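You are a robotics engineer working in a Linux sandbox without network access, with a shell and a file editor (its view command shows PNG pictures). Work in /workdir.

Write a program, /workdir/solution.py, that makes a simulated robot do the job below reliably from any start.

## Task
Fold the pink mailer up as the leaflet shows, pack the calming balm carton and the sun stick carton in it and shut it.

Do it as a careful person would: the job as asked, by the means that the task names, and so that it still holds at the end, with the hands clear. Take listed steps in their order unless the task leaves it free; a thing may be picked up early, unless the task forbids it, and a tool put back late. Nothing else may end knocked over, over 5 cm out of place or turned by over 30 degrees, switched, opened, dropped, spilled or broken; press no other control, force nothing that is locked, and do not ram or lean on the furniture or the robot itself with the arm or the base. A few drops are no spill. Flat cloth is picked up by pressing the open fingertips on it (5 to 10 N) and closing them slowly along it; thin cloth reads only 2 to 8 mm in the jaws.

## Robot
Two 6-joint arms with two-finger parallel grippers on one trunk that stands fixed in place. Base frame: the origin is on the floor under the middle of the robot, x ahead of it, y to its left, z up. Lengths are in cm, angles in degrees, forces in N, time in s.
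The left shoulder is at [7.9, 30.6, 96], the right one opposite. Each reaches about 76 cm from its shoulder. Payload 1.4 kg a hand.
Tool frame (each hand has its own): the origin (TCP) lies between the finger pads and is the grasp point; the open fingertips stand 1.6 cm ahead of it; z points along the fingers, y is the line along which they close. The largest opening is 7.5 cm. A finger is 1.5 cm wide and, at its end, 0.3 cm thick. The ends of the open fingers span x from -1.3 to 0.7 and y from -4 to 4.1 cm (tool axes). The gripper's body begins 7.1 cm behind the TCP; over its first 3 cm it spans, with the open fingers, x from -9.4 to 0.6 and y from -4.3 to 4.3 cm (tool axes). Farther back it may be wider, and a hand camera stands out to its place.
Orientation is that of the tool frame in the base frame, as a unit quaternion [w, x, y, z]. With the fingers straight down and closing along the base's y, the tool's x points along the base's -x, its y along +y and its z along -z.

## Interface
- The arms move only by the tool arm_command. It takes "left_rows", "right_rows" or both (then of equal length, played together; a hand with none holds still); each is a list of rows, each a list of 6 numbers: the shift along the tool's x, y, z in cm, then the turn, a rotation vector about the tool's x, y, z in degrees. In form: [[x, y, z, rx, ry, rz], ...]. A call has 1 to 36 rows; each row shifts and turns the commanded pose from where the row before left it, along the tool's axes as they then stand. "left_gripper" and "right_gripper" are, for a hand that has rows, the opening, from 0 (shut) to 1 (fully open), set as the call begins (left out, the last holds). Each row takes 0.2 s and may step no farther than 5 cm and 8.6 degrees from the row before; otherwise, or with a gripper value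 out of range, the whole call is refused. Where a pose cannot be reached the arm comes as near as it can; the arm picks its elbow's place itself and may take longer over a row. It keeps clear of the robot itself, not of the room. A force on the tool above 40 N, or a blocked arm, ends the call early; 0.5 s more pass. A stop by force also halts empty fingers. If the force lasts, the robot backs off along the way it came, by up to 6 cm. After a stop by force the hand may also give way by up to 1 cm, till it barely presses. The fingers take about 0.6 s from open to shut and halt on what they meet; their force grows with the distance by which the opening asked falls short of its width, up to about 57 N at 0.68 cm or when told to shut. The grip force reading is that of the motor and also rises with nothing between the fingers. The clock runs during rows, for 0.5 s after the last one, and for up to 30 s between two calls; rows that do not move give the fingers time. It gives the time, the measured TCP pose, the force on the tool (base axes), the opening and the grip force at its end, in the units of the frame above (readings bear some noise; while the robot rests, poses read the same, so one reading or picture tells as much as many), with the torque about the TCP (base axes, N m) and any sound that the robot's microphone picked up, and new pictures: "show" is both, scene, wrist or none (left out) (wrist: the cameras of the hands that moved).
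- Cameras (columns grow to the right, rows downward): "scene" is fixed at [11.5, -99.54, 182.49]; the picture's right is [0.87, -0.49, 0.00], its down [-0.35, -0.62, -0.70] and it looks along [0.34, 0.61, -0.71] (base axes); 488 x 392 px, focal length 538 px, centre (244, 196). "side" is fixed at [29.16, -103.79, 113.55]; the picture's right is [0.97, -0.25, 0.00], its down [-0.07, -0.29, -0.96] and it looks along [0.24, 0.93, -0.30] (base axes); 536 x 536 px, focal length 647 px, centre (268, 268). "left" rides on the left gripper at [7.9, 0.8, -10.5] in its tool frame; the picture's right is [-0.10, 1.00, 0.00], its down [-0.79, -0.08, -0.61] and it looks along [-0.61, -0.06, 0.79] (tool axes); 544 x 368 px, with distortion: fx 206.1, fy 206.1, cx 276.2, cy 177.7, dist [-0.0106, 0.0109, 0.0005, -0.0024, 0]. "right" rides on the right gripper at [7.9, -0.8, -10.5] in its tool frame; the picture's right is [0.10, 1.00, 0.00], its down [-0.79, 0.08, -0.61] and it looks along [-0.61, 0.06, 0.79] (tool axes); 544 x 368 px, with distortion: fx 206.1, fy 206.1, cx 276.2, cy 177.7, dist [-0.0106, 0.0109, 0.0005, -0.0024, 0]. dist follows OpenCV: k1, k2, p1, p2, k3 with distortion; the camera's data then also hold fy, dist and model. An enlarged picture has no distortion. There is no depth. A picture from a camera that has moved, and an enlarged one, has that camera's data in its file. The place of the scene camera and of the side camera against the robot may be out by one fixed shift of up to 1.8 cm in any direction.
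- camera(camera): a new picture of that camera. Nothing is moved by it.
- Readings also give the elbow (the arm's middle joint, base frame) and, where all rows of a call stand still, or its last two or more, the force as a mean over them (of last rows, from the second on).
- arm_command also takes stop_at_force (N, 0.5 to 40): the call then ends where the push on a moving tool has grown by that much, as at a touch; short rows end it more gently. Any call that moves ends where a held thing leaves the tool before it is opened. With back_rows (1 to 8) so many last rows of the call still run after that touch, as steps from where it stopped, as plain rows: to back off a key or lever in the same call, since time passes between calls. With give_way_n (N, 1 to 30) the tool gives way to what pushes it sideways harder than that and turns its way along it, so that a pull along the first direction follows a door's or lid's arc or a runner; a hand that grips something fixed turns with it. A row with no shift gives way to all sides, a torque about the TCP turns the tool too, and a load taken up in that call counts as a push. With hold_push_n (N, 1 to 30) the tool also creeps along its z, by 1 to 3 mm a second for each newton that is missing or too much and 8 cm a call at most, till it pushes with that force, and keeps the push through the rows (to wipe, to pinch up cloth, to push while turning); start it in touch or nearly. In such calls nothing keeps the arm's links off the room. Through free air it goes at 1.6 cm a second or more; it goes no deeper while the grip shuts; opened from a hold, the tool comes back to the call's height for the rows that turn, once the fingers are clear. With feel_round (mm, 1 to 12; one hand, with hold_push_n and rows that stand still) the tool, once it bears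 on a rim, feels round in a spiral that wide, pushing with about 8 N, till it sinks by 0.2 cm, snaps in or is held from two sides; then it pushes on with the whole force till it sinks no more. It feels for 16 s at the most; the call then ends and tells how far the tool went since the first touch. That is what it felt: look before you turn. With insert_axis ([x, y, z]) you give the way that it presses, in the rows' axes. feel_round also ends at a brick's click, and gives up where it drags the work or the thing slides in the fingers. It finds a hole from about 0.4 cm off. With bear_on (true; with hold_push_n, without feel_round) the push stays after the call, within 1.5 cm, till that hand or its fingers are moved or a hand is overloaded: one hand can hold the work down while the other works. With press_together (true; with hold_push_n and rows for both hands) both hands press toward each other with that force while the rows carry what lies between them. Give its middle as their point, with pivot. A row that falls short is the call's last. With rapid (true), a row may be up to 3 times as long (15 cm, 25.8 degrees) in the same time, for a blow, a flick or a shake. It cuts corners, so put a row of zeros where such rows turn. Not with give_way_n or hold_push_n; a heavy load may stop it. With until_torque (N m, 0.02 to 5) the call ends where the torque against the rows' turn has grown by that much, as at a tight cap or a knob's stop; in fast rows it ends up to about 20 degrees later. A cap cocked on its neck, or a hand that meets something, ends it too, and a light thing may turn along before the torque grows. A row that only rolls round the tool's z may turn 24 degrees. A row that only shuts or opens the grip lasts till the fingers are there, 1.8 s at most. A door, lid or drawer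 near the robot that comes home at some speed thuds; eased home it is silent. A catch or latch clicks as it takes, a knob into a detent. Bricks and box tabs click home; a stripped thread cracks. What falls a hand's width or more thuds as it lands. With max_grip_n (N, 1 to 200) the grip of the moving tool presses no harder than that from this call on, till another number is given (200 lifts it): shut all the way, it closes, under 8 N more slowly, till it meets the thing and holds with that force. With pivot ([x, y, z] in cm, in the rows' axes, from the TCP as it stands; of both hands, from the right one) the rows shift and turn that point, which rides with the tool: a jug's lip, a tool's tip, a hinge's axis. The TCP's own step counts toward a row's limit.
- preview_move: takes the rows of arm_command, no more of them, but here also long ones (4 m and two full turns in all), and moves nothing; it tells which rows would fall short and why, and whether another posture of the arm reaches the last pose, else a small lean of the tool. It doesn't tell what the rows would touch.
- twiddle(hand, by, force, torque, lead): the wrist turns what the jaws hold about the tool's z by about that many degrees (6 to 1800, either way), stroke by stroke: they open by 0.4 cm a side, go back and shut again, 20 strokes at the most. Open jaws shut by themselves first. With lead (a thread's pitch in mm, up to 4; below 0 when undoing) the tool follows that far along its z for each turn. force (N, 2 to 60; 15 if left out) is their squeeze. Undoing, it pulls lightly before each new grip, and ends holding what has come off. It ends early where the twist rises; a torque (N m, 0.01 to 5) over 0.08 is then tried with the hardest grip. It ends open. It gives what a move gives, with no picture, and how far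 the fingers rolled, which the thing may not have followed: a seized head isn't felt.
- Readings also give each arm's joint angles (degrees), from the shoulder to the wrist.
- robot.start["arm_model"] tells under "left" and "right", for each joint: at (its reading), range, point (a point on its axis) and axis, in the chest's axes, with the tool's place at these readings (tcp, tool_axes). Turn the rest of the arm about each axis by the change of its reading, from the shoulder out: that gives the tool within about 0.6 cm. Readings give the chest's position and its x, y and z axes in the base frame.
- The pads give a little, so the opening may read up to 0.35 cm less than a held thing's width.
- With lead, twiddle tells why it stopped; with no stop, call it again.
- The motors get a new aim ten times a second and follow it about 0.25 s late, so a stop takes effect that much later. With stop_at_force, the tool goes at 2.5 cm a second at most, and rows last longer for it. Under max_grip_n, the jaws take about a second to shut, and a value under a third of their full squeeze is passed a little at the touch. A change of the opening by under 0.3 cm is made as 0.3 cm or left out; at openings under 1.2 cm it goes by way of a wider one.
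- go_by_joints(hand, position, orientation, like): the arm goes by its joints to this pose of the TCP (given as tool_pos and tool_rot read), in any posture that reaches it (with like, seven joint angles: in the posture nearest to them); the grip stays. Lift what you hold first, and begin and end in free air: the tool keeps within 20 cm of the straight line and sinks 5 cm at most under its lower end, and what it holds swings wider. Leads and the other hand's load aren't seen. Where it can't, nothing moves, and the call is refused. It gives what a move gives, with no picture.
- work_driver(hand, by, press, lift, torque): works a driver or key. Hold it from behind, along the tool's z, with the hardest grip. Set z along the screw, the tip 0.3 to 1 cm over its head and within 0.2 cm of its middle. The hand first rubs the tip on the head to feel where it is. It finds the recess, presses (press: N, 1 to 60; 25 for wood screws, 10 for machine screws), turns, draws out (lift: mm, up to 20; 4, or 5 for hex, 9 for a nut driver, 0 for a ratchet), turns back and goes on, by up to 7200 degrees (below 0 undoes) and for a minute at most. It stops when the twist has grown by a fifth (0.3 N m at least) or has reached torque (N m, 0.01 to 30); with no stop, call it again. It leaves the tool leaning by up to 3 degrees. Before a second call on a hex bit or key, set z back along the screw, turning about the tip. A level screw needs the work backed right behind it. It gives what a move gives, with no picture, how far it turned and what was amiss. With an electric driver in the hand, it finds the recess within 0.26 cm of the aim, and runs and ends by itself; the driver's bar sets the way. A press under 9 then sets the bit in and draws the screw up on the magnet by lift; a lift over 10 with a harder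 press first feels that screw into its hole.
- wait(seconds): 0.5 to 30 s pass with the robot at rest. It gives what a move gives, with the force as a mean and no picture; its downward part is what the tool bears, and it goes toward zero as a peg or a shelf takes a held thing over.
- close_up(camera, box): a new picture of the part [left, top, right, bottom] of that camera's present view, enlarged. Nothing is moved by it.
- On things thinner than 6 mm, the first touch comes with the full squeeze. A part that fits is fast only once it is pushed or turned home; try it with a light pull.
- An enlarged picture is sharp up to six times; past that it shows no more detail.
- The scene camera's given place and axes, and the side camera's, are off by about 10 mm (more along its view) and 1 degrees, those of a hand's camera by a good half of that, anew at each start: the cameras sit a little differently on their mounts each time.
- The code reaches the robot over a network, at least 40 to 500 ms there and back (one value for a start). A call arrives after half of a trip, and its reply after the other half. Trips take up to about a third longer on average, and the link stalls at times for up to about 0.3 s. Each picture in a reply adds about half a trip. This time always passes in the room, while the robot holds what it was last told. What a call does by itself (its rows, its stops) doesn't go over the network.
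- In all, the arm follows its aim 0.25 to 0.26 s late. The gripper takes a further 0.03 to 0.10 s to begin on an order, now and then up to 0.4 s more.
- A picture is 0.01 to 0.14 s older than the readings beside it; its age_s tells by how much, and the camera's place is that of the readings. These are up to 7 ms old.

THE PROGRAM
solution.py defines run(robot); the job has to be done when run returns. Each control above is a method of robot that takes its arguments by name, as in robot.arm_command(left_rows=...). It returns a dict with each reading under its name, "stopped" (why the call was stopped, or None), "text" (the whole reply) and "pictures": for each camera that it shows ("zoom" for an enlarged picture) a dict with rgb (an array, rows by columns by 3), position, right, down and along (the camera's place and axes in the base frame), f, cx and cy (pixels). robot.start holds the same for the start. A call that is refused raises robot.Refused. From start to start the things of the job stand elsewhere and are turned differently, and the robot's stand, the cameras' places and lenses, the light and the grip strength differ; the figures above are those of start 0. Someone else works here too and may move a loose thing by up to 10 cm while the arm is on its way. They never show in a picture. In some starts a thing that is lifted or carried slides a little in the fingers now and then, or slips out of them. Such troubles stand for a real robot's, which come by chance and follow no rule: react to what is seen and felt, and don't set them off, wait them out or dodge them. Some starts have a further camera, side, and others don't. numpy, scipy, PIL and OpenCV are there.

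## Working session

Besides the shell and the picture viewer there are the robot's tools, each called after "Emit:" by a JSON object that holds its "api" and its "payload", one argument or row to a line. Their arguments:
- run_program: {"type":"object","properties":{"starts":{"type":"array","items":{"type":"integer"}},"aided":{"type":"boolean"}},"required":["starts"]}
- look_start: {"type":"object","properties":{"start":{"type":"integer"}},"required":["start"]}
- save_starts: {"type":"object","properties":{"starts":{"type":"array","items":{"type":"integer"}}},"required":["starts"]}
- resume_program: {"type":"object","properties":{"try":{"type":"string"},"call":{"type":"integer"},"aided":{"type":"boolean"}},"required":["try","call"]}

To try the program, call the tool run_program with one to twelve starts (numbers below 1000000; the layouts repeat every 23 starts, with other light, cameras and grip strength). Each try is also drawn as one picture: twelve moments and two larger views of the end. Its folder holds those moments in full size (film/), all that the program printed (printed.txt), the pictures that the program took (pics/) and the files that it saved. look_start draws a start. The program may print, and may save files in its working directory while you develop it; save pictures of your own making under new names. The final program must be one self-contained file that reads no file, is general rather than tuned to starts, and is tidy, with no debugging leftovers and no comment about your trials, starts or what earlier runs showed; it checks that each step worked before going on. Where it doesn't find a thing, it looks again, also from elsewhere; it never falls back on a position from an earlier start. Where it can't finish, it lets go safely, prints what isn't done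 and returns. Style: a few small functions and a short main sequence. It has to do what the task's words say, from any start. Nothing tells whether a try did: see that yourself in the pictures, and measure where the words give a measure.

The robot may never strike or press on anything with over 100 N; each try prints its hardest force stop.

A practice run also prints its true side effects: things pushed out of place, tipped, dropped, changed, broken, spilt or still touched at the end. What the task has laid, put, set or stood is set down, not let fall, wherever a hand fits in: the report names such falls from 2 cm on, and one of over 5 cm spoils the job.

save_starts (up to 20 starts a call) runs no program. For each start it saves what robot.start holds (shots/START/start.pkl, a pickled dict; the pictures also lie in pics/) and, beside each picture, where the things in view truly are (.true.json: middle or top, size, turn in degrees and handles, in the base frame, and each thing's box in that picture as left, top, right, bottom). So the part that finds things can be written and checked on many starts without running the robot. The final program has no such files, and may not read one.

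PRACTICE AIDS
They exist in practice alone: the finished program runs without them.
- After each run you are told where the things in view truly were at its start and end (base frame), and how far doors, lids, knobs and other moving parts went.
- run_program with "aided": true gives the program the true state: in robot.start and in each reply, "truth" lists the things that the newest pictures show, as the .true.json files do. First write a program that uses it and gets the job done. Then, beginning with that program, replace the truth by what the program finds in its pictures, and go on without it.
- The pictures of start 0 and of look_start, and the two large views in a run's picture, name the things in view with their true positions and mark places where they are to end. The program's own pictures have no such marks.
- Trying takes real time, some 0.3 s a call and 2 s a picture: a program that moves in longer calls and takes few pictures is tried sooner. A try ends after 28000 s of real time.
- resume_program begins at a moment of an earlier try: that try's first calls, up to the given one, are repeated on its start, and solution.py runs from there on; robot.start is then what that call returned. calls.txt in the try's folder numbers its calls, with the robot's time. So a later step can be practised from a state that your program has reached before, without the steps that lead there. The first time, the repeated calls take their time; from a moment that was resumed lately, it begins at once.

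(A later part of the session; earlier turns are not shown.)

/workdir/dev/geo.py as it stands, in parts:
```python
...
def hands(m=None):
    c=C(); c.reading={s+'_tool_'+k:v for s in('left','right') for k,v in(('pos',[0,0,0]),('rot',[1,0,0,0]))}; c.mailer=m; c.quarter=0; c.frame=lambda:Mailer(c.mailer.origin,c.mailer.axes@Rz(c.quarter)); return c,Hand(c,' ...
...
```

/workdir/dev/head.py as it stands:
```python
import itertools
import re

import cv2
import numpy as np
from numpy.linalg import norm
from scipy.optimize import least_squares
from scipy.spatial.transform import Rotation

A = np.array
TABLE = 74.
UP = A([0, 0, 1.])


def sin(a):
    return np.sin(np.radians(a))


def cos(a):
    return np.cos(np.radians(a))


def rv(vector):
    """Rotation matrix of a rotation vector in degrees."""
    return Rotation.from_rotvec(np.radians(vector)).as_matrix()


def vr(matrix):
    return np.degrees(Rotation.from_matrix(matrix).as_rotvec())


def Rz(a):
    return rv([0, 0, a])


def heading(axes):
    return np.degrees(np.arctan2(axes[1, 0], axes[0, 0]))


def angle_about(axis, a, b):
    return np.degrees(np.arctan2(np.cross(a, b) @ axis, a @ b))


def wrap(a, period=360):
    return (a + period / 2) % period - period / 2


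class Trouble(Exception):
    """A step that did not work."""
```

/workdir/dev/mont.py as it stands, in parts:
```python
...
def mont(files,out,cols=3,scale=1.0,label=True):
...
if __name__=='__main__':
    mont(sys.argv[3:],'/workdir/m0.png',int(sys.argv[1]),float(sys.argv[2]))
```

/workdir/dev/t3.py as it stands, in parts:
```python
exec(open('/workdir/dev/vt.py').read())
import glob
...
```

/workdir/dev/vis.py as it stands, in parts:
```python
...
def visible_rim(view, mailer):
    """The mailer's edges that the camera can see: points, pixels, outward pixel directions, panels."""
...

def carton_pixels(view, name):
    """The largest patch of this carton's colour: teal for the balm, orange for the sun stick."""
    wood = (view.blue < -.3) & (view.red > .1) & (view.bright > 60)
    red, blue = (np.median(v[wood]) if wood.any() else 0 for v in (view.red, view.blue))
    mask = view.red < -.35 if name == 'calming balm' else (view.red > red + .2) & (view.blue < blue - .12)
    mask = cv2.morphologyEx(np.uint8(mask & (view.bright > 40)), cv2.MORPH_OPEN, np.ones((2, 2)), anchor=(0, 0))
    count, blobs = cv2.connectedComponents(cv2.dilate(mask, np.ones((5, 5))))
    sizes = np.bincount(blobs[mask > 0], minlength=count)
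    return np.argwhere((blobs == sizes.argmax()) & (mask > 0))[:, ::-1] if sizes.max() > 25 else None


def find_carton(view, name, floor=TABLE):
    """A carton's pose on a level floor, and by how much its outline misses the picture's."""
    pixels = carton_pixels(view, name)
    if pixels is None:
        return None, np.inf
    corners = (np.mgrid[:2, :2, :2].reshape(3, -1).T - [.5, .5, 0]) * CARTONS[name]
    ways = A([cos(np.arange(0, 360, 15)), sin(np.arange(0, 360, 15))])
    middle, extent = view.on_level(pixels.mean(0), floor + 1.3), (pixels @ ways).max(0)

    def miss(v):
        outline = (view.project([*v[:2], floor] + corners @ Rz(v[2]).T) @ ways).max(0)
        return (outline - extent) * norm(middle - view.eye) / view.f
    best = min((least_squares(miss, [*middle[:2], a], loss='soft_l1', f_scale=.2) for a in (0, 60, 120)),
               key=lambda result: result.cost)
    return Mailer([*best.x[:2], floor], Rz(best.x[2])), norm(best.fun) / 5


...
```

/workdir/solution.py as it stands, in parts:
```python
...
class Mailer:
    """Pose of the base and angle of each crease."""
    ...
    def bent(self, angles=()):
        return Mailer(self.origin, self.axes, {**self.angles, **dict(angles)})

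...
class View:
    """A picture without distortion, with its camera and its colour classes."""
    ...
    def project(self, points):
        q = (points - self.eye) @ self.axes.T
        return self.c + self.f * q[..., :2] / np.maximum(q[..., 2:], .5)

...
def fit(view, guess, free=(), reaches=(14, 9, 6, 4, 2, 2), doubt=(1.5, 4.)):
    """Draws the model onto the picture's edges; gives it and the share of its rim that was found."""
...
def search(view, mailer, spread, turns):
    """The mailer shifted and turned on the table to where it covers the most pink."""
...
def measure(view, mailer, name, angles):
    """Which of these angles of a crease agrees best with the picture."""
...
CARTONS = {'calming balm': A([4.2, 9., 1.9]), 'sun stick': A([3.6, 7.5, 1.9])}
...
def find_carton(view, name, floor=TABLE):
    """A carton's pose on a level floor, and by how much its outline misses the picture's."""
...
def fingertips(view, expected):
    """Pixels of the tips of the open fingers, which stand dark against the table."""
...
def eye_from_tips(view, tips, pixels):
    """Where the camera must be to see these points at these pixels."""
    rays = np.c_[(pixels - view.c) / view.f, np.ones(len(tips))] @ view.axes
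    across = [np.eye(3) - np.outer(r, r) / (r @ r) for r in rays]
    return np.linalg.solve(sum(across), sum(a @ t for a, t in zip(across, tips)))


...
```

```bash
cd /workdir; cat > dev/arm.py <<'E'


# ---------------------------------------------------------------- the hands
TIP = A([.05, 0, 1.85])                                 # end of the shut fingers, tool axes
CAMERA = A([10.3, 0, -11.4])                            # outer edge of the hand's camera, tool axes
OPEN = 7.5
DOWN = A([[0, -1, 0], [-1, 0, 0], [0, 0, -1.]])         # fingers down, camera toward the robot
STIFFNESS = (75, 75, 75, 10, 10, 10)                    # N m / rad, from the shoulder to the wrist
ROOM = Mailer([0, 0, TABLE], Rz(-90))                   # x to the robot's right, y ahead


class Cell:
    """The robot, its last readings and what is known of the mailer."""

    def __init__(self, robot):
        self.robot, self.reading, self.mailer = robot, robot.start, None
        self.hands = self.left, self.right = Hand(self, 'left'), Hand(self, 'right')

    def frame(self):
        """The mailer's axes, turned by quarters till y points away from the robot."""
        quarters = round(wrap(-90 - heading(self.mailer.axes)) / 90)
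        return Mailer(self.mailer.origin, self.mailer.axes @ Rz(90 * quarters))

    def bend(self, angles):
        self.mailer = self.mailer.bent(angles)

    def move(self, ways, grip=None, step=3., turn=7., misses=6, **options):
        """Takes hands through equally long lists of poses; poses just out of reach are passed by."""
        ways = fill_in(ways, step, turn)
        if grip is not None:
            options.update({hand.name + '_gripper': grip / OPEN for hand in ways})
        while any(ways.values()):
            rows = {hand.name + '_rows': hand.rows(way[:36]) for hand, way in ways.items()}
            self.reading = self.robot.arm_command(**rows, **options)
            short = re.search(r'out of reach.*?row (\d+)', self.reading['text'])
            if short or self.reading['stopped']:
                for hand in ways:
                    hand.aim = hand.read()
                misses -= 1
                if not short or not misses:
                    raise Trouble(self.reading['stopped'] or 'a pose is out of reach')
            ways = {hand: way[int(short[1]) if short else 36:] for hand, way in ways.items()}
            ways = fill_in(ways, step, turn)


def fill_in(ways, step, turn):
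    """The same ways in steps no longer than these, the hands keeping time with each other."""
    filled, last = {hand: [] for hand in ways}, [hand.aim for hand in ways]
    for goals in zip(*ways.values()):
        legs = [(q - p, vr(R.T @ S)) for (p, R), (q, S) in zip(last, goals)]
        count = int(max(max(norm(shift) / step, norm(twist) / turn) for shift, twist in legs)) + 1
        for hand, (p, R), (shift, twist) in zip(ways, last, legs):
            filled[hand] += [(p + t * shift, R @ rv(t * twist)) for t in np.arange(1, count + 1) / count]
        last = goals
    return filled


class Hand:
    """Places are given for the right hand; the left hand mirrors them."""

    def __init__(self, cell, name):
        self.cell, self.name, self.side = cell, name, 1 if name == 'right' else -1
        self.aim = self.read()
        self.mount, self.skew, self.lift = np.zeros(3), np.eye(3), 0.     # errors of camera and readings
        self.verticals = []                                               # as read and as seen, tool axes

    @property
    def other(self):
        return self.cell.left if self.side > 0 else self.cell.right

    def read(self):
        w, *xyz = self.cell.reading[self.name + '_tool_rot']
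        return A(self.cell.reading[self.name + '_tool_pos'], float), Rotation.from_quat([*xyz, w]).as_matrix()

    def width(self):
        return self.cell.reading[self.name + '_grip_width']

    def force(self):
        return A(self.cell.reading[self.name + '_ft_force'])

    def true(self):
        """The tool's pose, corrected by what the camera has shown."""
        p, R = self.read()
        return p + R @ TIP + self.lift * UP - R @ self.skew @ TIP, R @ self.skew

    def where(self, point=TIP):
        (p, R), frame = self.true(), self.cell.frame()
        return (p + R @ (A(point) * [1, self.side, 1]) - frame.origin) @ frame.axes * [self.side, 1, 1]

    def joints(self, p, R):
        """A point on each joint's axis and its direction, with the tool at this pose."""
        hub = A([6, -30 * self.side, 96.])
        wrist = p - R @ [4.4, 0, 16.6]
        out = (wrist - hub) * [1, 1, 0] / norm((wrist - hub)[:2])
        across = np.cross(UP, out)
        link = R[:, 2] - across * (across @ R[:, 2])
        link /= norm(link)
        shoulder, forearm_end = hub + 2 * out, wrist - 7.4 * link
        span = forearm_end - shoulder
        bend = np.arccos(np.clip((span @ span + 26.4 ** 2 - 25.2 ** 2) / (2 * 26.4 * norm(span)), -1, 1))
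        elbow = shoulder + 26.4 * rv(-np.degrees(bend) * across) @ span / norm(span)
        return [(hub, UP), (shoulder, across), (elbow, across), (forearm_end, across),
                (wrist, np.cross(across, link)), (wrist, R[:, 2])]

    def slack(self, p, R):
        """How far a pose lies within the arm's reach, its joints' ranges and the room before the robot."""
        _, (shoulder, across), (elbow, _), (forearm_end, _), (wrist, bend_axis), _ = self.joints(p, R)
        flex = angle_about(across, forearm_end - elbow, wrist - forearm_end) - 13.76
        roll, camera = angle_about(R[:, 2], bend_axis, R[:, 0]), p + R @ CAMERA
        return min(51.6 - norm(forearm_end - shoulder), (88 - abs(flex)) / 4, (118 - abs(roll)) / 4,
                   max(camera[0] - 22, camera[2] - 92))

    def pose(self, x, y, z, lean=0, pitch=0, spin=0, point=TIP, push=(0, 0, 0), frame=None):
        """The aim that puts a point of the fingers at this place, pushing there with this force.
        The hand leans to its own side by lean and toward the robot by pitch."""
        frame = frame or self.cell.frame()
        axes, point = frame.axes * [self.side, 1, 1], A(point) * [1, self.side, 1]
        R = axes @ rv([pitch, 0, 0]) @ rv([0, lean, 0]) @ Rz(spin) @ DOWN * [1, self.side, 1]
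        tip = frame.origin + axes @ [x, y, z] - self.lift * UP + R @ (TIP - point)
        R = R @ self.skew.T
        shift, twist = np.zeros(3), np.zeros(3)
        for (on, axis), k in zip(self.joints(tip - R @ TIP, R), STIFFNESS):
            give = axis @ np.cross(tip + R @ (point - TIP) - on, axes @ push) / 100 / k
            shift, twist = shift + give * np.cross(axis, tip - on), twist + give * axis
        R = rv(np.degrees(twist)) @ R
        return tip + shift - R @ TIP, R

    def above(self, height):
        p, R = self.read()
        return p + height * UP, R

    def rows(self, way):
        starts, self.aim = [self.aim, *way], way[-1]
        return [[float(v) for v in (*R.T @ (q - p), *vr(R.T @ S))] for (p, R), (q, S) in zip(starts, way)]

    def move(self, *way, **options):
        self.cell.move({self: way}, **options)

    def trace(self, way, limit, tries=2):
        """Goes through places (arguments of pose, and a grip), making up for what the soft arm lags.
        Ends where the push grows beyond the limit, and tells how many places it has passed."""
        lead = np.zeros(3)
        for passed, (at, facing, point, push, grip) in enumerate(way):
            for _ in range(tries):
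                self.move(self.pose(*(at + lead), *facing, point, push), step=1.5, grip=grip)
                if norm(self.force()) > limit:
                    return passed
                lag = at - self.where(point) + .08 * A(push)
                lead += .7 * lag
                lead *= 3.5 / max(norm(lead), 3.5)
                if norm(lag) < .5:
                    break
            traced(self, passed, way, lead)  #D
        return len(way)

    def view(self):
        """A picture from the hand's camera, with the camera where it truly is."""
        view = View(self.cell.robot.camera(camera=self.name)['pictures'][self.name])
        (p, R), (q, S) = self.read(), self.true()
        view.eye = q + S @ R.T @ (view.eye + self.mount @ view.axes - p)
        view.axes = view.axes @ R @ S.T
        return view

    def mount_error(self):
        """The camera's true place on the hand follows from where it sees the open fingertips."""
        view, (p, R), half = self.view(), self.true(), self.width() / 2 + .15
        tips = p + A([[.65, -half, 1.6], [.65, half, 1.6]]) @ R.T
        pixels = fingertips(view, view.project(tips))
        return np.zeros(3) if pixels is None else view.axes @ (eye_from_tips(view, tips, pixels) - view.eye)

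    def adopt(self, seen):
        """Takes the mailer as seen; any tilt or height of it is an error of this hand's readings."""
        (p, R), read = self.true(), self.read()[1]
        self.verticals.append((read.T @ UP, R.T @ seen.axes[:, 2]))
        pairs = A([*zip(np.eye(3), np.eye(3)), *self.verticals[-40:]])
        weights = [.02] * 3 + [1] * (len(pairs) - 4) + [300]
        self.skew = Rotation.align_vectors(pairs[:, 0], pairs[:, 1], weights)[0].as_matrix()
        tip, level = p + R @ TIP, read @ self.skew @ R.T
        origin = tip + level @ (seen.origin - tip)
        self.lift += TABLE - origin[2]
        self.cell.mailer = Mailer([*origin[:2], TABLE], Rz(heading(level @ seen.axes)), seen.angles)

    def look(self, *free):
        """Sees where the mailer lies now, and how these creases stand."""
        view = self.view()
        seen, found = fit(view, self.cell.mailer, free, doubt=(1., 2.))
        if found < .6:
            elsewhere = search(view, self.cell.mailer, 12, np.arange(-24, 25, 8))
            seen, found = elsewhere if elsewhere[1] > found + .1 else (seen, found)
        looked(self, view, seen, found)  #D
        if found < .4:
            raise Trouble('the mailer is not to be seen')
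        self.adopt(seen)
        return view

    def gauge(self, name, low, high):
        """The angle of a crease, which may be anywhere in this range."""
        view = self.look()
        self.cell.bend({name: measure(view, self.cell.mailer, name, np.arange(low, high + 1, 3.))})
        gauged(self, name)  #D
        return self.cell.mailer.angles[name]
E
python3 - <<'E'
s=open('/workdir/dev/head.py').read()
s=s.replace('import cv2\n','import itertools\nimport re\n\nimport cv2\n').replace('''def wrap(''','''def angle_about(axis, a, b):
    return np.degrees(np.arctan2(np.cross(a, b) @ axis, a @ b))


def wrap(''')
open('/workdir/dev/head.py','w').write(s)
E
cat > dev/dbg.py <<'E'

import pickle,sys,traceback
np.set_printoptions(precision=1, suppress=True, linewidth=200)
LOG=[]; SEEN={}; SNAPS={}; COUNT={}; VERB=[0]; RESUME=None; STOP=None; BASE=0
SH={'front wall':'F','back wall':'B','lid':'L','tuck flap':'T'}
ORDER='F B L T lG rG lFE rFE lBE rBE lO lW lI rO rW rI'.split()
LONG={'F':'front','B':'back','L':'lid','T':'tuck'}
for s,n in(('l','left '),('r','right ')): LONG.update({s+k:n+v for k,v in dict(G='wing',FE='front ear',BE='back ear',O='outer',W='top',I='inner').items()})
SHORT={v:k for k,v in LONG.items()}
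def short(n):
    n=n[12:]
    if n in SH: return SH[n]
    s,r=n.split(' ',1); return s[0]+{'front ear':'FE','back ear':'BE','outer wall':'O','wall top':'W','inner wall':'I','lid wing':'G'}[r]
def thing(r,n):
    t=[t for t in r.get('truth') or [] if t['name']==n]; return t[0] if t else None
def now(r): return {short(t['name']):t['now'] for t in r.get('truth') or [] if 'now' in t}
def state(r):
    d=now(r); m=thing(r,'pink mailer'); o=''
    if m:
        k=(*m['centre'][:2],m['yaw'],m.get('tilt') or 0)
        if np.abs(A(k)-SEEN.get('m',0)).max()>.45: o='M%.1f,%.1f y%.0f t%.0f '%k; SEEN['m']=k
    o+=' '.join('%s=%.0f'%(k,d[k]) for k in ORDER if k in d and abs(d[k]-SEEN.get(k,0))>1.5)
    SEEN.update({k:v for k,v in d.items() if abs(v-SEEN.get(k,0))>1.5}); return '# '+o if o else ''
class Spy:
    def __init__(s,r): s.r=r; s.start=r.start; s.Refused=r.Refused; s.n=BASE; s.pic=r.start; s.angles={LONG[k]:v for k,v in now(r.start).items()}
    def __getattr__(s,k):
        def f(**a):
            r=getattr(s.r,k)(**a); s.n+=1; t=r.get('text','')
            if r.get('pictures'): s.pic=r; s.angles.update({LONG[k]:v for k,v in now(r).items()})
            bad=[l[:5]+l[l.find('('):] for l in t.split('\n') if 'out of reach' in l]
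            if r.get('stopped') or bad: print('  !!',s.n,where_from(),(r.get('stopped') or '')[:100],bad)
            for l in t.split('\n'):
                if 'sound' in l or 'hear' in l or 'click' in l: print('  ~',s.n,l[:120])
            return r
        return f
def where_from():
    return [f.name for f in traceback.extract_stack() if f.name not in('f','where_from','move','look','looked','gauge','gauged','trace','traced','peek','view')][-1]
def log(h,tag,view,m): LOG.append((h.cell.robot.n,tag,h.name,{**h.cell.robot.pic,'text':''},view.eye,view.axes,m.origin,m.axes,dict(m.angles),dict(h.cell.robot.angles)))
def looked(h,view,seen,q):
    r=h.cell.robot; tag=where_from(); log(h,tag,view,seen); st=state(r.pic); t=thing(r.pic,'pink mailer')
    dev=(norm(seen.origin-h.cell.mailer.origin),np.degrees(np.arccos(min(seen.axes[2,2],1))))
    wrong=' '.join('%s~%.0f'%(SHORT[k],seen.angles[k]) for k in r.angles if abs(r.angles[k]-seen.angles[k])>9)
    if st or q<.65 or VERB[0] or dev[1]>2.5: print(r.n,tag,h.name[0],'q%.2f d%.1f,%.0f'%(q,*dev),wrong,st)
def gauged(h,name): print('   gauge',SHORT[name],'%.0f true %.0f'%(h.cell.mailer.angles[name],h.cell.robot.angles.get(name,999)))
def traced(h,i,way,lead):
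    if VERB[0]>1 or (VERB[0] and i==len(way)-1): peek(h,'t%d'%i,way[i][2],'want %s lead %s'%(A(way[i][0]),lead))
def peek(h,tag='',point=TIP,more='',scene=False):
    c=h.cell; v=h.view(); g=c.mailer.bent(c.robot.angles); m,q=fit(v,g,doubt=(1.,2.)); p,R=h.true(); log(h,tag,v,m)
    k=c.mailer.axes.T@c.frame().axes; at=(p+R@(A(point)*[1,h.side,1])-m.origin)@m.axes@k*[h.side,1,1]
    print(c.robot.n,tag,h.name[0],at,more,'F',(h.force()@c.frame().axes*[h.side,1,1]).round().astype(int),state(c.robot.pic))
    if scene: c.robot.camera(camera=scene if isinstance(scene,str) else 'scene')
def allnow(c,tag=''):
    d={}
    for cam in ('scene','left','right'): d.update(now(c.robot.camera(camera=cam)))
    print(c.robot.n,tag,'t=%.0f'%c.reading['time'],' '.join('%s=%.0f'%(k,d[k]) for k in ORDER if k in d and abs(d[k])>1.5),state(c.robot.pic)[:22])
def dump(): pickle.dump(LOG,open('log.pkl','wb')); pickle.dump(SNAPS,open('snap.pkl','wb'))
class Halt(BaseException): pass
def checkpoint(c,step):
    """True: skip this step (it lies before the resume point)."""
    global RESUME
    COUNT[step.__name__]=k=COUNT.get(step.__name__,0)+1; key='%s.%d'%(step.__name__,k)
    if RESUME:
        if key!=RESUME['key']: return True
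        s=RESUME; RESUME=None; c.reading=s['reading']; c.mailer=s['mailer'] and Mailer(*s['mailer']); c.robot.angles=s['angles']; SEEN.update(s['seen'])
        for h in c.hands: h.__dict__.update(s[h.name])
    m=c.mailer; SNAPS[key]=dict(key=key,n=c.robot.n,reading={k:v for k,v in c.reading.items() if k.startswith(('left_','right_','time'))},mailer=m and (m.origin,m.axes,dict(m.angles)),angles=dict(c.robot.angles),seen=dict(SEEN),
        **{h.name:{k:(list(v) if isinstance(v,list) else v) for k,v in h.__dict__.items() if k!='cell'} for h in c.hands})
    print('==',key,c.robot.n,'t%.0f'%c.reading['time'])
    if key==STOP: raise Halt
def debugged(main):
    def run(robot):
        try: main(Spy(robot))
        except Halt: pass
        except Exception: print(traceback.format_exc()[-900:])
        finally: dump()
    return run
E
cat > dev/b.py <<'E'
# python3 dev/b.py [final] [stop=key] [from=RUN/key] [verb=n] [extra=file]
import sys,glob,pickle,re
o=dict((a+'=').split('=')[:2] for a in sys.argv[1:]); rd=lambda f:open('/workdir/dev/%s.py'%f).read()
if 'final' in o:
    s=''.join(map(rd,('doc','head','vis','arm','steps'))); s=''.join(l for l in s.splitlines(True) if not l.rstrip().endswith('#D'))
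else:
    s=''.join(map(rd,('head','vis','arm','dbg','steps')))+(rd(o['extra']) if 'extra' in o else '')+'\nrun=debugged(run); STOP=%r; VERB[0]=%s\n'%(o.get('stop'),o.get('verb',0))
    if 'from' in o:
        run,key=o['from'].split('/'); d=glob.glob('/workdir/runs/%s_*'%run)[0]; snap=pickle.load(open(d+'/snap.pkl','rb'))[key]
        s+='RESUME=pickle.loads(%r); BASE=RESUME["n"]\n'%pickle.dumps(snap); print('resume',d.split('/')[-1],snap['n'])
open('/workdir/solution.py','w').write(s); exec(s,{}); print(s.count('\n'),'lines')
E
cat > dev/steps.py <<'E'


# ---------------------------------------------------------------- finding things
STATIONS = ((27, 31), (40, 36), (15, 34))               # places to look from, in the room


def go_home(hands, station=STATIONS[0]):
    hands[0].cell.move({hand: [hand.above(3), hand.pose(*station, 19, frame=ROOM)] for hand in hands}, grip=OPEN)


def calibrate(cell):
    errors = []
    for station in STATIONS[::-1]:
        go_home(cell.hands, station)
        errors.append([hand.mount_error() for hand in cell.hands])
    for hand, error in zip(cell.hands, np.median(errors, 0)):
        hand.mount = error
    print(A(errors).reshape(3, 6))  #D


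def find_mailer(cell):
    anywhere = Mailer([45, 0, TABLE], np.eye(3), cell.mailer.angles if cell.mailer else ())
    for station in STATIONS:
        go_home(cell.hands, station)
        (seen, found), hand = max(((search(hand.view(), anywhere, 22, np.arange(0, 360, 8)), hand)
                                   for hand in cell.hands), key=lambda pair: pair[0][1])
        if found > .6:
            hand.adopt(seen)
            return hand.other.look()
    raise Trouble('the mailer is not to be seen')


def spot_carton(hand, name):
    """Roughly where a carton lies."""
    cell = hand.cell
    for station in STATIONS:
        go_home(cell.hands, station)
        for look in (hand.view, hand.other.view, lambda: View(cell.robot.camera(camera='scene')['pictures']['scene'])):
            carton, miss = find_carton(look(), name)
            if miss < 2 and 15 < carton.origin[0] < 85 and abs(carton.origin[1]) < 65:
                return carton
    raise Trouble(f'the {name} carton is not to be seen')


# ---------------------------------------------------------------- handling the cartons
GRASP = .7                                              # height of the fingertips when they hold a carton


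def best_grasp(hand, carton, pitches, leans):
    """Frame, lean and pitch of the least slanted grasp across the carton that the arm reaches well."""
    def cost(grasp):
        frame, lean, pitch = grasp
        slack = min(hand.slack(*hand.pose(0, 0, z, lean, pitch, frame=frame)) for z in (GRASP, 7))
        return abs(pitch - pitches[0]) / 40 + abs(lean) / 8 + 3 * max(2 - slack, 0)
    frames = [Mailer(carton.origin, carton.axes @ Rz(a)) for a in (0, 180)]
    return min(itertools.product(frames, leans, pitches), key=cost)


def pick_up(hand, name, pitches, leans=(0,)):
    """Takes a carton by its long sides, looking again till it has lain still; gives the pitch of the hand."""
    carton = spot_carton(hand, name)
    for height in (11, 6, 6, 6, 6):
        frame, lean, pitch = best_grasp(hand, carton, pitches, leans)
        hand.move(hand.pose(0, -height * sin(pitch), height, lean, pitch, frame=frame))
        view = hand.view()
        last, (carton, miss) = carton, find_carton(view, name)
        saw_carton(hand, name, view, carton, miss, lean, pitch)  #D
        if miss > 2:
            raise Trouble(f'the {name} carton is not where it was')
        turned = abs(wrap(heading(carton.axes) - heading(last.axes), 180))
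        if height < 7 and miss < .4 and norm(carton.origin - last.origin) < 1.5 and turned < 8:
            break
    frame = Mailer(carton.origin, frame.axes @ Rz(wrap(heading(carton.axes) - heading(frame.axes), 180)))
    at = [hand.pose(0, -.4 * sin(pitch), z, lean, pitch, frame=frame) for z in (3.5, GRASP)]
    hand.move(*at, step=1.5, stop_at_force=14)
    hand.move(at[1], grip=0, max_grip_n=8)
    hand.move(at[0], step=1.5)
    check_held(hand, name)
    return pitch


def check_held(hand, name):
    if abs(hand.width() - CARTONS[name][0]) > .6:
        raise Trouble(f'the {name} carton is not in the hand')


def park(hand, name):
    """Lays a carton aside, lengthwise to the robot, so that the blank has room."""
    pitch = pick_up(hand, name, (0, 10, 20, 30, 40, -10, -20, -30), (0, 8, -8, 16, -16))

    def at(ahead, z):
        return hand.pose(47, ahead, z, 0, pitch, frame=ROOM)
    ahead = max((44, 46, 42, 39, 36), key=lambda ahead: min(hand.slack(*at(ahead, GRASP)), 3))
    hand.move(at(ahead, 3), step=2)
    hand.move(at(ahead, GRASP + .1), step=1)
    check_held(hand, name)
    hand.move(hand.aim, hand.aim, grip=OPEN, max_grip_n=200)
    hand.move(hand.above(10))
    go_home([hand])


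# ---------------------------------------------------------------- placing the blank
FOLLOWS = .75                                           # share of the fingertips' way that the blank goes


def stroke(cell, shift, turn):
    """Shifts and turns the flat blank with a fingertip of each hand on it."""
    middle, shift, turn = cell.mailer.origin + cell.mailer.axes @ [0, 3, 0], shift / FOLLOWS, turn / FOLLOWS

    def at(hand, pitch, t, z, press=0):
        frame = Mailer(middle + t * shift, Rz(-90 + (t - .5) * turn))
        return hand.pose(10.5, 0, z, 22, pitch, push=(0, 0, -press), frame=frame)
    pitches = {hand: max((0, 8, -8, 16, -16, 24, 32, 40), key=lambda pitch: min(
        2, *(hand.slack(*at(hand, pitch, t, z)) for t in (0, 1) for z in (0, 8)))) for hand in cell.hands}

    def go(*places, **options):
        cell.move({hand: [at(hand, pitch, *place) for place in places] for hand, pitch in pitches.items()}, **options)
    go((0, 8), grip=0)
    for hand in cell.hands:
        hand.look()
    if norm(cell.mailer.origin + cell.mailer.axes @ [0, 3, 0] - middle) > 2.5:
        return
    go((0, 1), (0, .4, 7), *[(t, .4, 7) for t in (.25, .5, .75, 1)], (1, .8), (1, 8), step=1.5, turn=4)
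    shift, turn = shift * FOLLOWS, Rz(turn * FOLLOWS)
    cell.mailer = Mailer(middle + shift + turn @ (cell.mailer.origin - middle), turn @ cell.mailer.axes)
    cell.right.look()


def lay_sideways(cell):
    """Brings the blank before the robot with the lid to one side, clear of the leaflet while it turns."""
    for _ in range(9):
        mailer = cell.mailer
        middle, turn = mailer.origin + mailer.axes @ [0, 3, 0], wrap(-heading(mailer.axes), 180)
        shift = A([40, 0, TABLE]) - Rz(turn) @ mailer.axes @ [0, 6, 0] - middle
        if norm(shift) < 1.5 and abs(turn) < 3:
            return
        stroke(cell, shift * 11 / max(norm(shift), 11), np.clip(turn, -36, 36) * (middle[0] < 48))
    raise Trouble('the blank does not come along')


# ---------------------------------------------------------------- the job
def attempt(cell, step, *arguments):
    """Does a step; if it goes wrong, draws back, looks again and does it anew."""
    if checkpoint(cell, step): return  #D
    for tries_left in (2, 1, 0):
        try:
            return step(*arguments)
        except Trouble as trouble:
            print('TROUBLE', trouble)  #D
            if not tries_left:
                raise
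        go_home(cell.hands)
        if cell.mailer:
            find_mailer(cell)


def finish(cell):
    pass


def run(robot):
    cell = Cell(robot)
    attempt(cell, calibrate, cell)
    attempt(cell, find_mailer, cell)
    attempt(cell, park, cell.left, 'calming balm')
    attempt(cell, park, cell.right, 'sun stick')
    attempt(cell, lay_sideways, cell)
    attempt(cell, finish, cell)
E
cat >> dev/dbg.py <<'E'
def saw_carton(h,name,view,c,miss,lean,pitch):
    t=thing(h.cell.robot.pic,name+' carton'); log(h,'carton',view,h.cell.mailer)
    if not(t and c): return print(h.cell.robot.n,name,'miss',miss)
    e=(c.origin[:2]-t['centre'][:2],wrap(heading(c.axes)-t['yaw'],180))
    if miss>.3 or abs(e[1])>4 or norm(e[0])>1 or VERB[0]: print(h.cell.robot.n,name[:3],'miss %.2f err'%miss,e[0],'%.0f'%e[1],(lean,pitch))
E
python3 dev/b.py stop=finish.1
cat > dev/t.py <<'E'
for f in 'head vis arm dbg steps'.split(): exec(open('/workdir/dev/%s.py'%f).read())
import json
class Rb: start={s+'_tool_'+k:v for s in('left','right') for k,v in(('pos',[0,0,0]),('rot',[1,0,0,0]))}
c=Cell(Rb)
for s in range(23):
    T={}
    for cam in ('left','right','scene'):
        j=json.load(open('/workdir/shots/%d/pics/000_%s.true.json'%(s,cam)))
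        for t in (j if isinstance(j,list) else j['things']): T[t['name']]=t
    for h,n in zip(c.hands,CARTONS):
        t=T[n+' carton']; f,l,p=best_grasp(h,Mailer([*t['centre'][:2],74],Rz(t['yaw'])),(0,10,20,30,40,-10,-20,-30),(0,8,-8,16,-16)); sl=h.slack(*h.pose(0,0,.7,l,p,frame=f))
        if l or p or sl<2: print(s,n[0],'lean',l,'pitch',p,'slack %.1f'%sl,'yaw %.0f'%heading(f.axes),end=' ; ')
E
python3 dev/t.py
```

```text
788 lines
0 c lean -16 pitch 40 slack 2.2 yaw -125 ; 0 s lean 0 pitch -20 slack 3.0 yaw 3 ; 3 c lean 0 pitch 40 slack 3.7 yaw -21 ; 4 s lean 0 pitch 10 slack 3.9 yaw -112 ; 5 s lean 0 pitch 10 slack 4.1 yaw -114 ; 7 c lean -8 pitch -10 slack 3.0 yaw 162 ; 8 c lean 0 pitch 20 slack 6.3 yaw -48 ; 8 s lean 0 pitch 10 slack 5.7 yaw -118 ; 9 c lean 0 pitch -30 slack 2.6 yaw -114 ; 13 s lean 0 pitch 10 slack 5.5 yaw -134 ; 15 s lean 8 pitch 40 slack 3.0 yaw -116 ; 16 s lean -16 pitch 0 slack 4.8 yaw 4 ; 18 s lean 0 pitch -10 slack 2.4 yaw -116 ; 20 s lean 0 pitch 40 slack 3.0 yaw -123 ; 
```

Emit:
{"api": "run_program", "payload": {
  "starts": [0,9,20],
  "aided": true
}}

```text
start 0: the program ran to its end; ended at 336 s after 189 calls; force stops 0; side effects: none; picture: runs/048_start0/film.png
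truly, at the start (base frame, cm): pink mailer middle [47.3, -17.9, 74.1], turned -102.0 degrees; calming balm carton middle [66.7, 6.1, 74.9], turned -125.0 degrees; pink mailer inside top [47.7, -18.0, 74.3], turned -102.0 degrees; sun stick carton middle [57.3, -43.7, 74.9], turned -177.0 degrees; pink mailer right inner wall middle [43.3, -36.4, 74.1], turned to 0.0 degrees (shut 90.0, open 0.0); pink mailer right wall top middle [44.1, -33.1, 74.1], turned to 0.0 degrees (shut 90.0, open 0.0); pink mailer right front ear middle [36.5, -26.8, 74.1], turned to -0.0 degrees (shut 90.0, open 0.0); pink mailer right outer wall middle [44.8, -29.7, 74.1], turned to -0.0 degrees (shut 90.0, open 0.0)
truly, at the end (base frame, cm): pink mailer middle [39.3, 8.8, 74.2], turned -176.0 degrees; calming balm carton middle [42.9, 46.4, 74.9], turned -92.0 degrees; pink mailer inside top [39.3, 8.4, 74.3], turned -176.0 degrees; sun stick carton middle [39.1, -46.5, 74.9], turned 84.0 degrees; pink mailer lid middle [40.6, -8.6, 74.2], turned to 0.0 degrees (shut 90.0, open 0.0); pink mailer front wall middle [38.7, 17.5, 74.2], turned to 0.0 degrees (shut 90.0, open 0.0); pink mailer back wall middle [40.0, 0.0, 74.2], turned to -0.0 degrees (shut 90.0, open 0.0); pink mailer left front ear middle [49.7, 18.2, 74.2], turned to 0.0 degrees (shut 90.0, open 0.0); pink mailer right lid wing middle [30.6, -9.4, 74.2], turned to 0.1 degrees (shut 90.0, open 0.0); pink mailer left lid wing middle [50.6, -8.0, 74.2], turned to 0.1 degrees (shut 90.0, open 0.0); pink mailer tuck flap middle [41.2, -16.9, 74.2], turned to 0.0 degrees (shut 90.0, open 0.0); pink mailer right back ear middle [29.0, -0.7, 74.2], turned to 0.0 degrees (shut 90.0, open 0.0); pink mailer left back ear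 middle [50.9, 0.9, 74.2], turned to 0.0 degrees (shut 90.0, open 0.0); pink mailer left outer wall middle [51.3, 9.6, 74.2], turned to 0.0 degrees (shut 90.0, open 0.0); pink mailer right front ear middle [27.7, 16.6, 74.2], turned to 0.0 degrees (shut 90.0, open 0.0); pink mailer left wall top middle [54.8, 9.9, 74.2], turned to 0.1 degrees (shut 90.0, open 0.0)
truly, parts that move: pink mailer right inner wall turns from 90 (shut) to 0 (open) degrees: 0 at the start, 0 to 0 on the way, 0 at the end; pink mailer right wall top turns from 90 (shut) to 0 (open) degrees: 0 at the start, 0 to 0 on the way, -0 at the end; pink mailer right front ear turns from 90 (shut) to 0 (open) degrees: -0 at the start, -0 to -0 on the way, 0 at the end; pink mailer right outer wall turns from 90 (shut) to 0 (open) degrees: -0 at the start, -0 to -0 on the way, -0 at the end; pink mailer front wall turns from 90 (shut) to 0 (open) degrees: 0 at the start, 0 to 0 on the way, 0 at the end; pink mailer left front ear turns from 90 (shut) to 0 (open) degrees: -0 at the start, -0 to -0 on the way, 0 at the end; pink mailer left outer wall turns from 90 (shut) to 0 (open) degrees: -0 at the start, -0 to -0 on the way, 0 at the end; pink mailer left wall top turns from 90 (shut) to 0 (open) degrees: 0 at the start, 0 to 0.1 on the way, 0.1 at the end
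== calibrate.1 0 t0
[[0.3 0.  0.7 0.1 0.5 1.4]
 [0.3 0.  0.7 0.2 0.4 1.5]
 [0.2 0.1 0.7 0.2 0.5 1.5]]
== find_mailer.1 9 t12
13 find_mailer l q0.65 d4.2,2  # M47.3,-17.9 y-102 t0 
== park.1 13 t15
19 cal miss 0.04 err [ 0.9 -1. ] 1 (-8, 40)
21 cal miss 0.09 err [ 1.2 -0.9] 2 (-8, 40)
== park.2 29 t51
33 sun miss 0.11 err [ 0.8 -0.6] 5 (0, 20)
35 sun miss 0.09 err [0.7 0.4] 5 (0, -20)
  !! 43 go_home  ['right(row 1: joint 4 at its end (1 is at the shoulder); short by 2.5 cm and 1.0 degrees)']
== lay_sideways.1 44 t82
47 stroke r q0.90 d0.7,3  
49 stroke r q0.95 d0.6,0  # M42.9,-8.7 y-100 t0 
54 stroke r q0.94 d1.4,2  # M39.8,3.8 y-133 t0 
59 stroke r q0.94 d0.7,1  # M39.8,8.0 y-159 t0 
64 stroke r q0.93 d1.2,1  # M39.4,8.4 y-167 t0 
69 stroke r q0.89 d1.0,0  # M39.5,8.4 y-170 t0 
74 stroke r q0.88 d0.9,0  # M39.6,8.3 y-171 t0 
79 stroke r q0.89 d1.1,0  # M39.4,8.4 y-172 t0 
89 stroke r q0.84 d1.0,0  # M39.4,8.4 y-173 t0 
TROUBLE the blank does not come along
99 stroke r q0.86 d1.0,0  # M39.4,8.8 y-174 t0 
119 stroke r q0.89 d0.9,0  # M39.3,8.7 y-175 t0 
TROUBLE the blank does not come along
164 stroke r q0.89 d1.1,0  # M39.3,8.8 y-176 t0 
TROUBLE the blank does not come along
Traceback (most recent call last):
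  File "solution.py", line 609, in run
    try: main(Spy(robot))
         ~~~~^^^^^^^^^^^^
  File "solution.py", line 785, in run
    attempt(cell, lay_sideways, cell)
    ~~~~~~~^^^^^^^^^^^^^^^^^^^^^^^^^^
  File "solution.py", line 765, in attempt
    return step(*arguments)
  File "solution.py", line 756, in lay_sideways
    raise Trouble('the blank does not come along')
<run_path>.Trouble: the blank does not come along

start 9: the program ran to its end; ended at 124 s after 85 calls; force stops 0; side effects: none; picture: runs/048_start9/film.png
truly, at the start (base frame, cm): pink mailer middle [45.9, 5.0, 74.1], turned -170.0 degrees; calming balm carton middle [26.7, 29.9, 74.9], turned -114.0 degrees; pink mailer inside top [46.0, 4.6, 74.3], turned -170.0 degrees; sun stick carton middle [32.4, -22.4, 74.9], turned -153.0 degrees; pink mailer right lid wing middle [39.0, -13.9, 74.1], turned to 0.0 degrees (shut 90.0, open 0.0); pink mailer right back ear middle [36.6, -5.4, 74.1], turned to 0.0 degrees (shut 90.0, open 0.0); pink mailer right front ear middle [33.6, 11.7, 74.1], turned to -0.0 degrees (shut 90.0, open 0.0); pink mailer right wall top middle [30.7, 2.4, 74.1], turned to 0.0 degrees (shut 90.0, open 0.0); pink mailer right inner wall middle [27.3, 1.8, 74.1], turned to 0.0 degrees (shut 90.0, open 0.0); pink mailer right outer wall middle [34.1, 3.0, 74.1], turned to -0.0 degrees (shut 90.0, open 0.0); pink mailer lid middle [48.9, -12.2, 74.1], turned to -0.0 degrees (shut 90.0, open 0.0); pink mailer back wall middle [47.4, -3.7, 74.1], turned to -0.0 degrees (shut 90.0, open 0.0); pink mailer front wall middle [44.4, 13.7, 74.1], turned to 0.0 degrees (shut 90.0, open 0.0); pink mailer tuck flap middle [50.3, -20.3, 74.1], turned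 to -0.0 degrees (shut 90.0, open 0.0); pink mailer left lid wing middle [58.8, -10.5, 74.1], turned to 0.0 degrees (shut 90.0, open 0.0); pink mailer left front ear middle [55.3, 15.5, 74.1], turned to -0.0 degrees (shut 90.0, open 0.0)
truly, at the end (base frame, cm): pink mailer middle [40.3, 9.0, 74.2], turned -178.0 degrees; calming balm carton middle [39.2, 47.4, 74.9], turned -88.0 degrees; pink mailer inside top [40.4, 8.6, 74.3], turned -178.0 degrees; sun stick carton middle [44.1, -47.1, 74.9], turned 91.0 degrees; pink mailer front wall middle [40.1, 17.7, 74.1], turned to 0.0 degrees (shut 90.0, open 0.0); pink mailer lid middle [40.9, -8.5, 74.1], turned to 0.0 degrees (shut 90.0, open 0.0); pink mailer back wall middle [40.6, 0.2, 74.2], turned to -0.0 degrees (shut 90.0, open 0.0); pink mailer right lid wing middle [30.9, -8.8, 74.2], turned to 0.0 degrees (shut 90.0, open 0.0); pink mailer left front ear middle [51.0, 18.0, 74.2], turned to 0.0 degrees (shut 90.0, open 0.0); pink mailer tuck flap middle [41.2, -16.7, 74.2], turned to 0.0 degrees (shut 90.0, open 0.0); pink mailer right back ear middle [29.7, -0.1, 74.2], turned to 0.0 degrees (shut 90.0, open 0.0); pink mailer left lid wing middle [51.0, -8.2, 74.2], turned to 0.1 degrees (shut 90.0, open 0.0); pink mailer right front ear middle [29.1, 17.3, 74.2], turned to 0.0 degrees (shut 90.0, open 0.0); pink mailer left back ear middle [51.6, 0.7, 74.2], turned to 0.0 degrees (shut 90.0, open 0.0); pink mailer left outer wall middle [52.3, 9.4, 74.2], turned to 0.0 degrees (shut 90.0, open 0.0); pink mailer right outer wall middle [28.4, 8.6, 74.2], turned to 0.0 degrees (shut 90.0, open 0.0)
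truly, parts that move: pink mailer right lid wing turns from 90 (shut) to 0 (open) degrees: 0 at the start, 0 to 0 on the way, 0 at the end; pink mailer right back ear turns from 90 (shut) to 0 (open) degrees: 0 at the start, 0 to 0 on the way, 0 at the end; pink mailer right front ear turns from 90 (shut) to 0 (open) degrees: -0 at the start, -0 to -0 on the way, 0 at the end; pink mailer right wall top turns from 90 (shut) to 0 (open) degrees: 0 at the start, 0 to 0 on the way, 0 at the end; pink mailer right inner wall turns from 90 (shut) to 0 (open) degrees: 0 at the start, 0 to 0 on the way, 0 at the end; pink mailer right outer wall turns from 90 (shut) to 0 (open) degrees: -0 at the start, -0 to -0 on the way, 0 at the end; pink mailer lid turns from 90 (shut) to 0 (open) degrees: -0 at the start, -0 to -0 on the way, 0 at the end; pink mailer back wall turns from 90 (shut) to 0 (open) degrees: -0 at the start, -0 to -0 on the way, -0 at the end
== calibrate.1 0 t0
[[-0.  -0.   0.1 -0.1 -0.7 -0.7]
 [-0.  -0.   0.  -0.  -0.7 -0.8]
 [-0.1  0.   0.  -0.1 -0.6 -0.7]]
== find_mailer.1 9 t8
13 find_mailer r q0.80 d1.5,2  # M45.9,5.0 y-170 t0 
== park.1 13 t10
  !! 28 park  ['left (row 4: joint 4 at its end (1 is at the shoulder); short by 1.5 cm and 0.0 degrees)']
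  !! 29 go_home  ['left (row 1: joint 4 at its end (1 is at the shoulder); short by 0.9 cm and 0.0 degrees)']
  !! 30 go_home  ['left (row 1: joint 4 at its end (1 is at the shoulder); short by 1.9 cm and 1.0 degrees)']
== park.2 31 t39
== lay_sideways.1 45 t66
50 stroke r q0.89 d0.7,1  # M40.9,9.1 y-177 t0 
65 stroke r q0.84 d0.4,0  # M40.5,9.0 y-178 t0 
== finish.1 85 t124

start 20: the program ran to its end; ended at 253 s after 152 calls; force stops 0; side effects: none; picture: runs/048_start20/film.png
truly, at the start (base frame, cm): pink mailer middle [55.3, 11.8, 74.1], turned 146.0 degrees; calming balm carton middle [54.3, 35.5, 74.9], turned -167.0 degrees; pink mailer inside top [55.1, 11.4, 74.3], turned 146.0 degrees; sun stick carton middle [67.6, -30.8, 74.9], turned -123.0 degrees; pink mailer right inner wall middle [39.5, 22.2, 74.1], turned to 0.0 degrees (shut 90.0, open 0.0); pink mailer right wall top middle [42.4, 20.3, 74.1], turned to 0.0 degrees (shut 90.0, open 0.0); pink mailer tuck flap middle [41.1, -9.7, 74.1], turned to -0.0 degrees (shut 90.0, open 0.0)
truly, at the end (base frame, cm): pink mailer middle [39.8, 8.4, 74.2], turned 177.0 degrees; calming balm carton middle [44.3, 47.1, 74.9], turned 90.0 degrees; pink mailer inside top [39.8, 8.0, 74.3], turned 177.0 degrees; sun stick carton middle [43.5, -46.4, 74.9], turned -90.0 degrees; pink mailer front wall middle [40.3, 17.2, 74.2], turned to 0.0 degrees (shut 90.0, open 0.0); pink mailer lid middle [38.8, -9.0, 74.1], turned to 0.0 degrees (shut 90.0, open 0.0); pink mailer back wall middle [39.3, -0.4, 74.2], turned to -0.0 degrees (shut 90.0, open 0.0); pink mailer left lid wing middle [48.8, -9.6, 74.2], turned to 0.1 degrees (shut 90.0, open 0.0); pink mailer right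 front ear middle [29.3, 17.7, 74.2], turned to 0.0 degrees (shut 90.0, open 0.0); pink mailer left back ear middle [50.3, -0.9, 74.2], turned to 0.1 degrees (shut 90.0, open 0.0); pink mailer left front ear middle [51.3, 16.4, 74.2], turned to 0.0 degrees (shut 90.0, open 0.0); pink mailer tuck flap middle [38.4, -17.3, 74.2], turned to 0.0 degrees (shut 90.0, open 0.0); pink mailer right lid wing middle [28.8, -8.5, 74.2], turned to 0.0 degrees (shut 90.0, open 0.0); pink mailer right back ear middle [28.3, 0.4, 74.2], turned to 0.0 degrees (shut 90.0, open 0.0); pink mailer right outer wall middle [27.8, 9.1, 74.1], turned to -0.1 degrees (shut 90.0, open 0.0); pink mailer left outer wall middle [51.8, 7.7, 74.2], turned to 0.0 degrees (shut 90.0, open 0.0)
truly, parts that move: pink mailer right inner wall turns from 90 (shut) to 0 (open) degrees: 0 at the start, 0 to 0 on the way, -0 at the end; pink mailer right wall top turns from 90 (shut) to 0 (open) degrees: 0 at the start, 0 to 0 on the way, -0 at the end; pink mailer tuck flap turns from 90 (shut) to 0 (open) degrees: -0 at the start, -0 to -0 on the way, 0 at the end; pink mailer right back ear turns from 90 (shut) to 0 (open) degrees: 0 at the start, 0 to 0 on the way, 0 at the end; pink mailer right outer wall turns from 90 (shut) to 0 (open) degrees: -0 at the start, -0.1 to -0 on the way, -0.1 at the end; pink mailer right lid wing turns from 90 (shut) to 0 (open) degrees: 0 at the start, 0 to 0 on the way, 0 at the end; pink mailer lid turns from 90 (shut) to 0 (open) degrees: -0 at the start, -0 to -0 on the way, 0 at the end; pink mailer back wall turns from 90 (shut) to 0 (open) degrees: -0 at the start, -0 to -0 on the way, -0 at the end
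== calibrate.1 0 t0
[[ 0.2 -0.5  0.   0.4 -0.  -0.6]
 [ 0.2 -0.5 -0.   0.5 -0.  -0.6]
 [ 0.2 -0.5  0.   0.5  0.  -0.6]]
== find_mailer.1 9 t11
13 find_mailer r q0.67 d1.5,2  # M55.3,11.8 y146 t0 
== park.1 13 t14
== park.2 27 t46
31 sun miss 0.37 err [0.4 0.1] -5 (0, 40)
33 sun miss 1.10 err [ 0.5 -0.4] -4 (0, 40)
35 sun miss 1.03 err [ 0.6 -0.4] -4 (0, 40)
37 sun miss 0.96 err [ 0.3 -0.6] -11 (0, 40)
39 sun miss 1.07 err [ 0.7 -0.6] -5 (8, 40)
== lay_sideways.1 47 t79
52 stroke r q0.77 d0.8,0  # M45.5,8.9 y142 t0 
57 stroke r q0.74 d3.0,2  # M43.3,8.8 y162 t0 
62 stroke r q0.73 d1.8,1  # M41.9,8.7 y167 t0 
67 stroke r q0.69 d1.4,0  # M41.3,8.6 y169 t0 
72 stroke r q0.82 d1.1,0  # M41.0,8.6 y171 t0 
77 stroke r q0.82 d0.8,0  # M40.7,8.5 y172 t0 
82 stroke r q0.83 d0.5,0  # M40.4,8.5 y173 t0 
92 stroke r q0.86 d0.3,0  # M40.3,8.5 y174 t0 
TROUBLE the blank does not come along
102 stroke r q0.84 d0.9,0  # M40.2,8.6 y175 t0 
122 stroke r q0.83 d0.2,0  # M40.0,8.4 y176 t0 
TROUBLE the blank does not come along
152 stroke r q0.81 d0.9,0  # M39.8,8.4 y177 t0 
== finish.1 152 t252
```

```bash
cd /workdir; cat > dev/vt.py <<'E'
for f in 'head vis arm dbg steps'.split(): exec(open('/workdir/dev/%s.py'%f).read())
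import sys,json,time,glob; sys.path.insert(0,'/workdir/dev'); from mont import mont
def draw(v,m,col=(0,255,0),im=None,k=1):
    if im is None: im=cv2.resize(v.rgb[...,::-1].astype(np.uint8),None,fx=k,fy=k,interpolation=cv2.INTER_CUBIC)
    for p in visible_rim(v,m)[1]: cv2.circle(im,tuple(np.int32(np.round((p+.5)*k-.5))),0 if k==1 else 1,col,-1)
    return im
def entry(e):
    n,tag,h,r,eye,axes,o,ax,ang=e[:9]; v=View(r['pictures'][h]); v.eye,v.axes=eye,axes; return v,Mailer(o,ax,ang)
def rundir(r): return glob.glob('/workdir/runs/%s*'%r)[0]
def logof(r): return pickle.load(open(rundir(r)+'/log.pkl','rb'))
E
cat > dev/lg.py <<'E'
# python3 dev/lg.py RUN [+] n|tag ... -> m0.png of logged wrist views (+: draw the model)
exec(open('/workdir/dev/vt.py').read())
ims=[]
for e in logof(sys.argv[1]):
    if e[1] in sys.argv[2:] or str(e[0]) in sys.argv[2:]:
        v,m=entry(e); im=draw(v,m) if '+' in sys.argv else v.rgb[...,::-1].astype(np.uint8).copy(); cv2.putText(im,'%d %s'%e[:2],(4,16),0,.6,(0,255,255),2); ims.append(im)
        if e[1]=='carton':
            for n in CARTONS:
                p=carton_pixels(v,n)
                if p is not None: cv2.polylines(im,[cv2.convexHull(np.int32(p))],True,(255,0,0))
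mont(ims,'/workdir/m0.png',min(3,len(ims)),.7 if len(ims)>2 else 1)
E
python3 dev/lg.py 048_start20 31 33 39
```

```text
(no output)
```

View /workdir/m0.png

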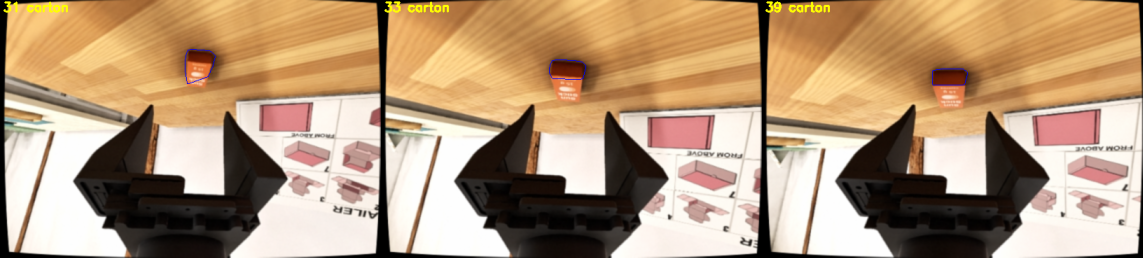

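```bash
cd /workdir; cat > dev/t.py <<'E'
exec(open('/workdir/dev/vt.py').read())
V=[]
for r in ('048_start0','048_start9','048_start20'):
    for e in logof(r):
        if e[1]=='carton' and e[2]=='right': V.append((entry(e)[0],thing(e[3],'sun stick carton')))
for s in (3,5,6,7,9,11,12,14,17,18,19,21,22):
    st=pickle.load(open('/workdir/shots/%d/start.pkl'%s,'rb')); j=json.load(open('/workdir/shots/%d/pics/000_right.true.json'%s)); j=j if isinstance(j,list) else j['things']
    V.append((View(st['pictures']['right']),[t for t in j if t['name']=='sun stick carton'][0]))
src=open('/workdir/dev/vis.py').read(); src=src[src.index('def carton_pixels'):src.index('def find_carton')]
np.set_printoptions(precision=2)
for a,b in ((.2,'blue - .12'),(.2,'-.25'),(.16,'-.25'),(.13,'-.25')):
    exec(src.replace('red + .2','red + %s'%a).replace('blue - .12',b)); R=[find_carton(v,'sun stick') for v,t in V]
    print(a,b,A([r[1] for r in R]),'\n   ',A([wrap(heading(r[0].axes)-t['yaw'],180) for r,(v,t) in zip(R,V)]).round().astype(int))
E
python3 dev/t.py
```

```text
0.2 blue - .12 [0.11 0.09 0.18 0.16 0.37 1.1  1.03 0.96 1.07 0.12 0.34 0.11 0.29 0.23 0.13 0.34 0.22 0.46 0.18 0.37 0.15 0.16] 
    [  5   5  -1   0  -5  -4  -4 -11  -5   3   6  -1  -1  -1  -2   2  -2 -10   3   4   3  -5]
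0.2 -.25 [ 0.11  0.09  0.18  0.15  0.16  0.14  0.13  0.15  0.26  0.12  0.32 17.95 29.    0.22  0.12  0.34  0.21  0.48  0.18 19.16  0.15  0.15] 
    [  5   5  -1   0  -3  -3  -2  -2  -1   3   5  32 -75  -1  -2   2  -3  -9   3  63   3  -5]
0.16 -.25 [ 0.2   0.15  0.15  0.15  0.34  0.34  0.27  0.3   0.22  0.1   0.23 17.93 31.58  0.2  25.5  28.63  0.69 19.03  0.58 20.26 21.24  0.19] 
    [  4   4  -1  -1  -5  -3  -5  -5  -3   2   4  31 -75  -2 -84  85  -4  82  18  64  53  -5]
0.13 -.25 [ 0.32  0.36  0.18  0.18  0.6   0.5   0.63  0.53  0.46 23.21  0.77 18.57 33.75  9.61 26.33 29.56  1.41 20.28  3.5  21.41 21.5   0.26] 
    [  4   2  -1   0  86 -18 -18 -17  -1 -51   5  36 -75 -75 -84  85  -7  83  40  63  53  -4]
```

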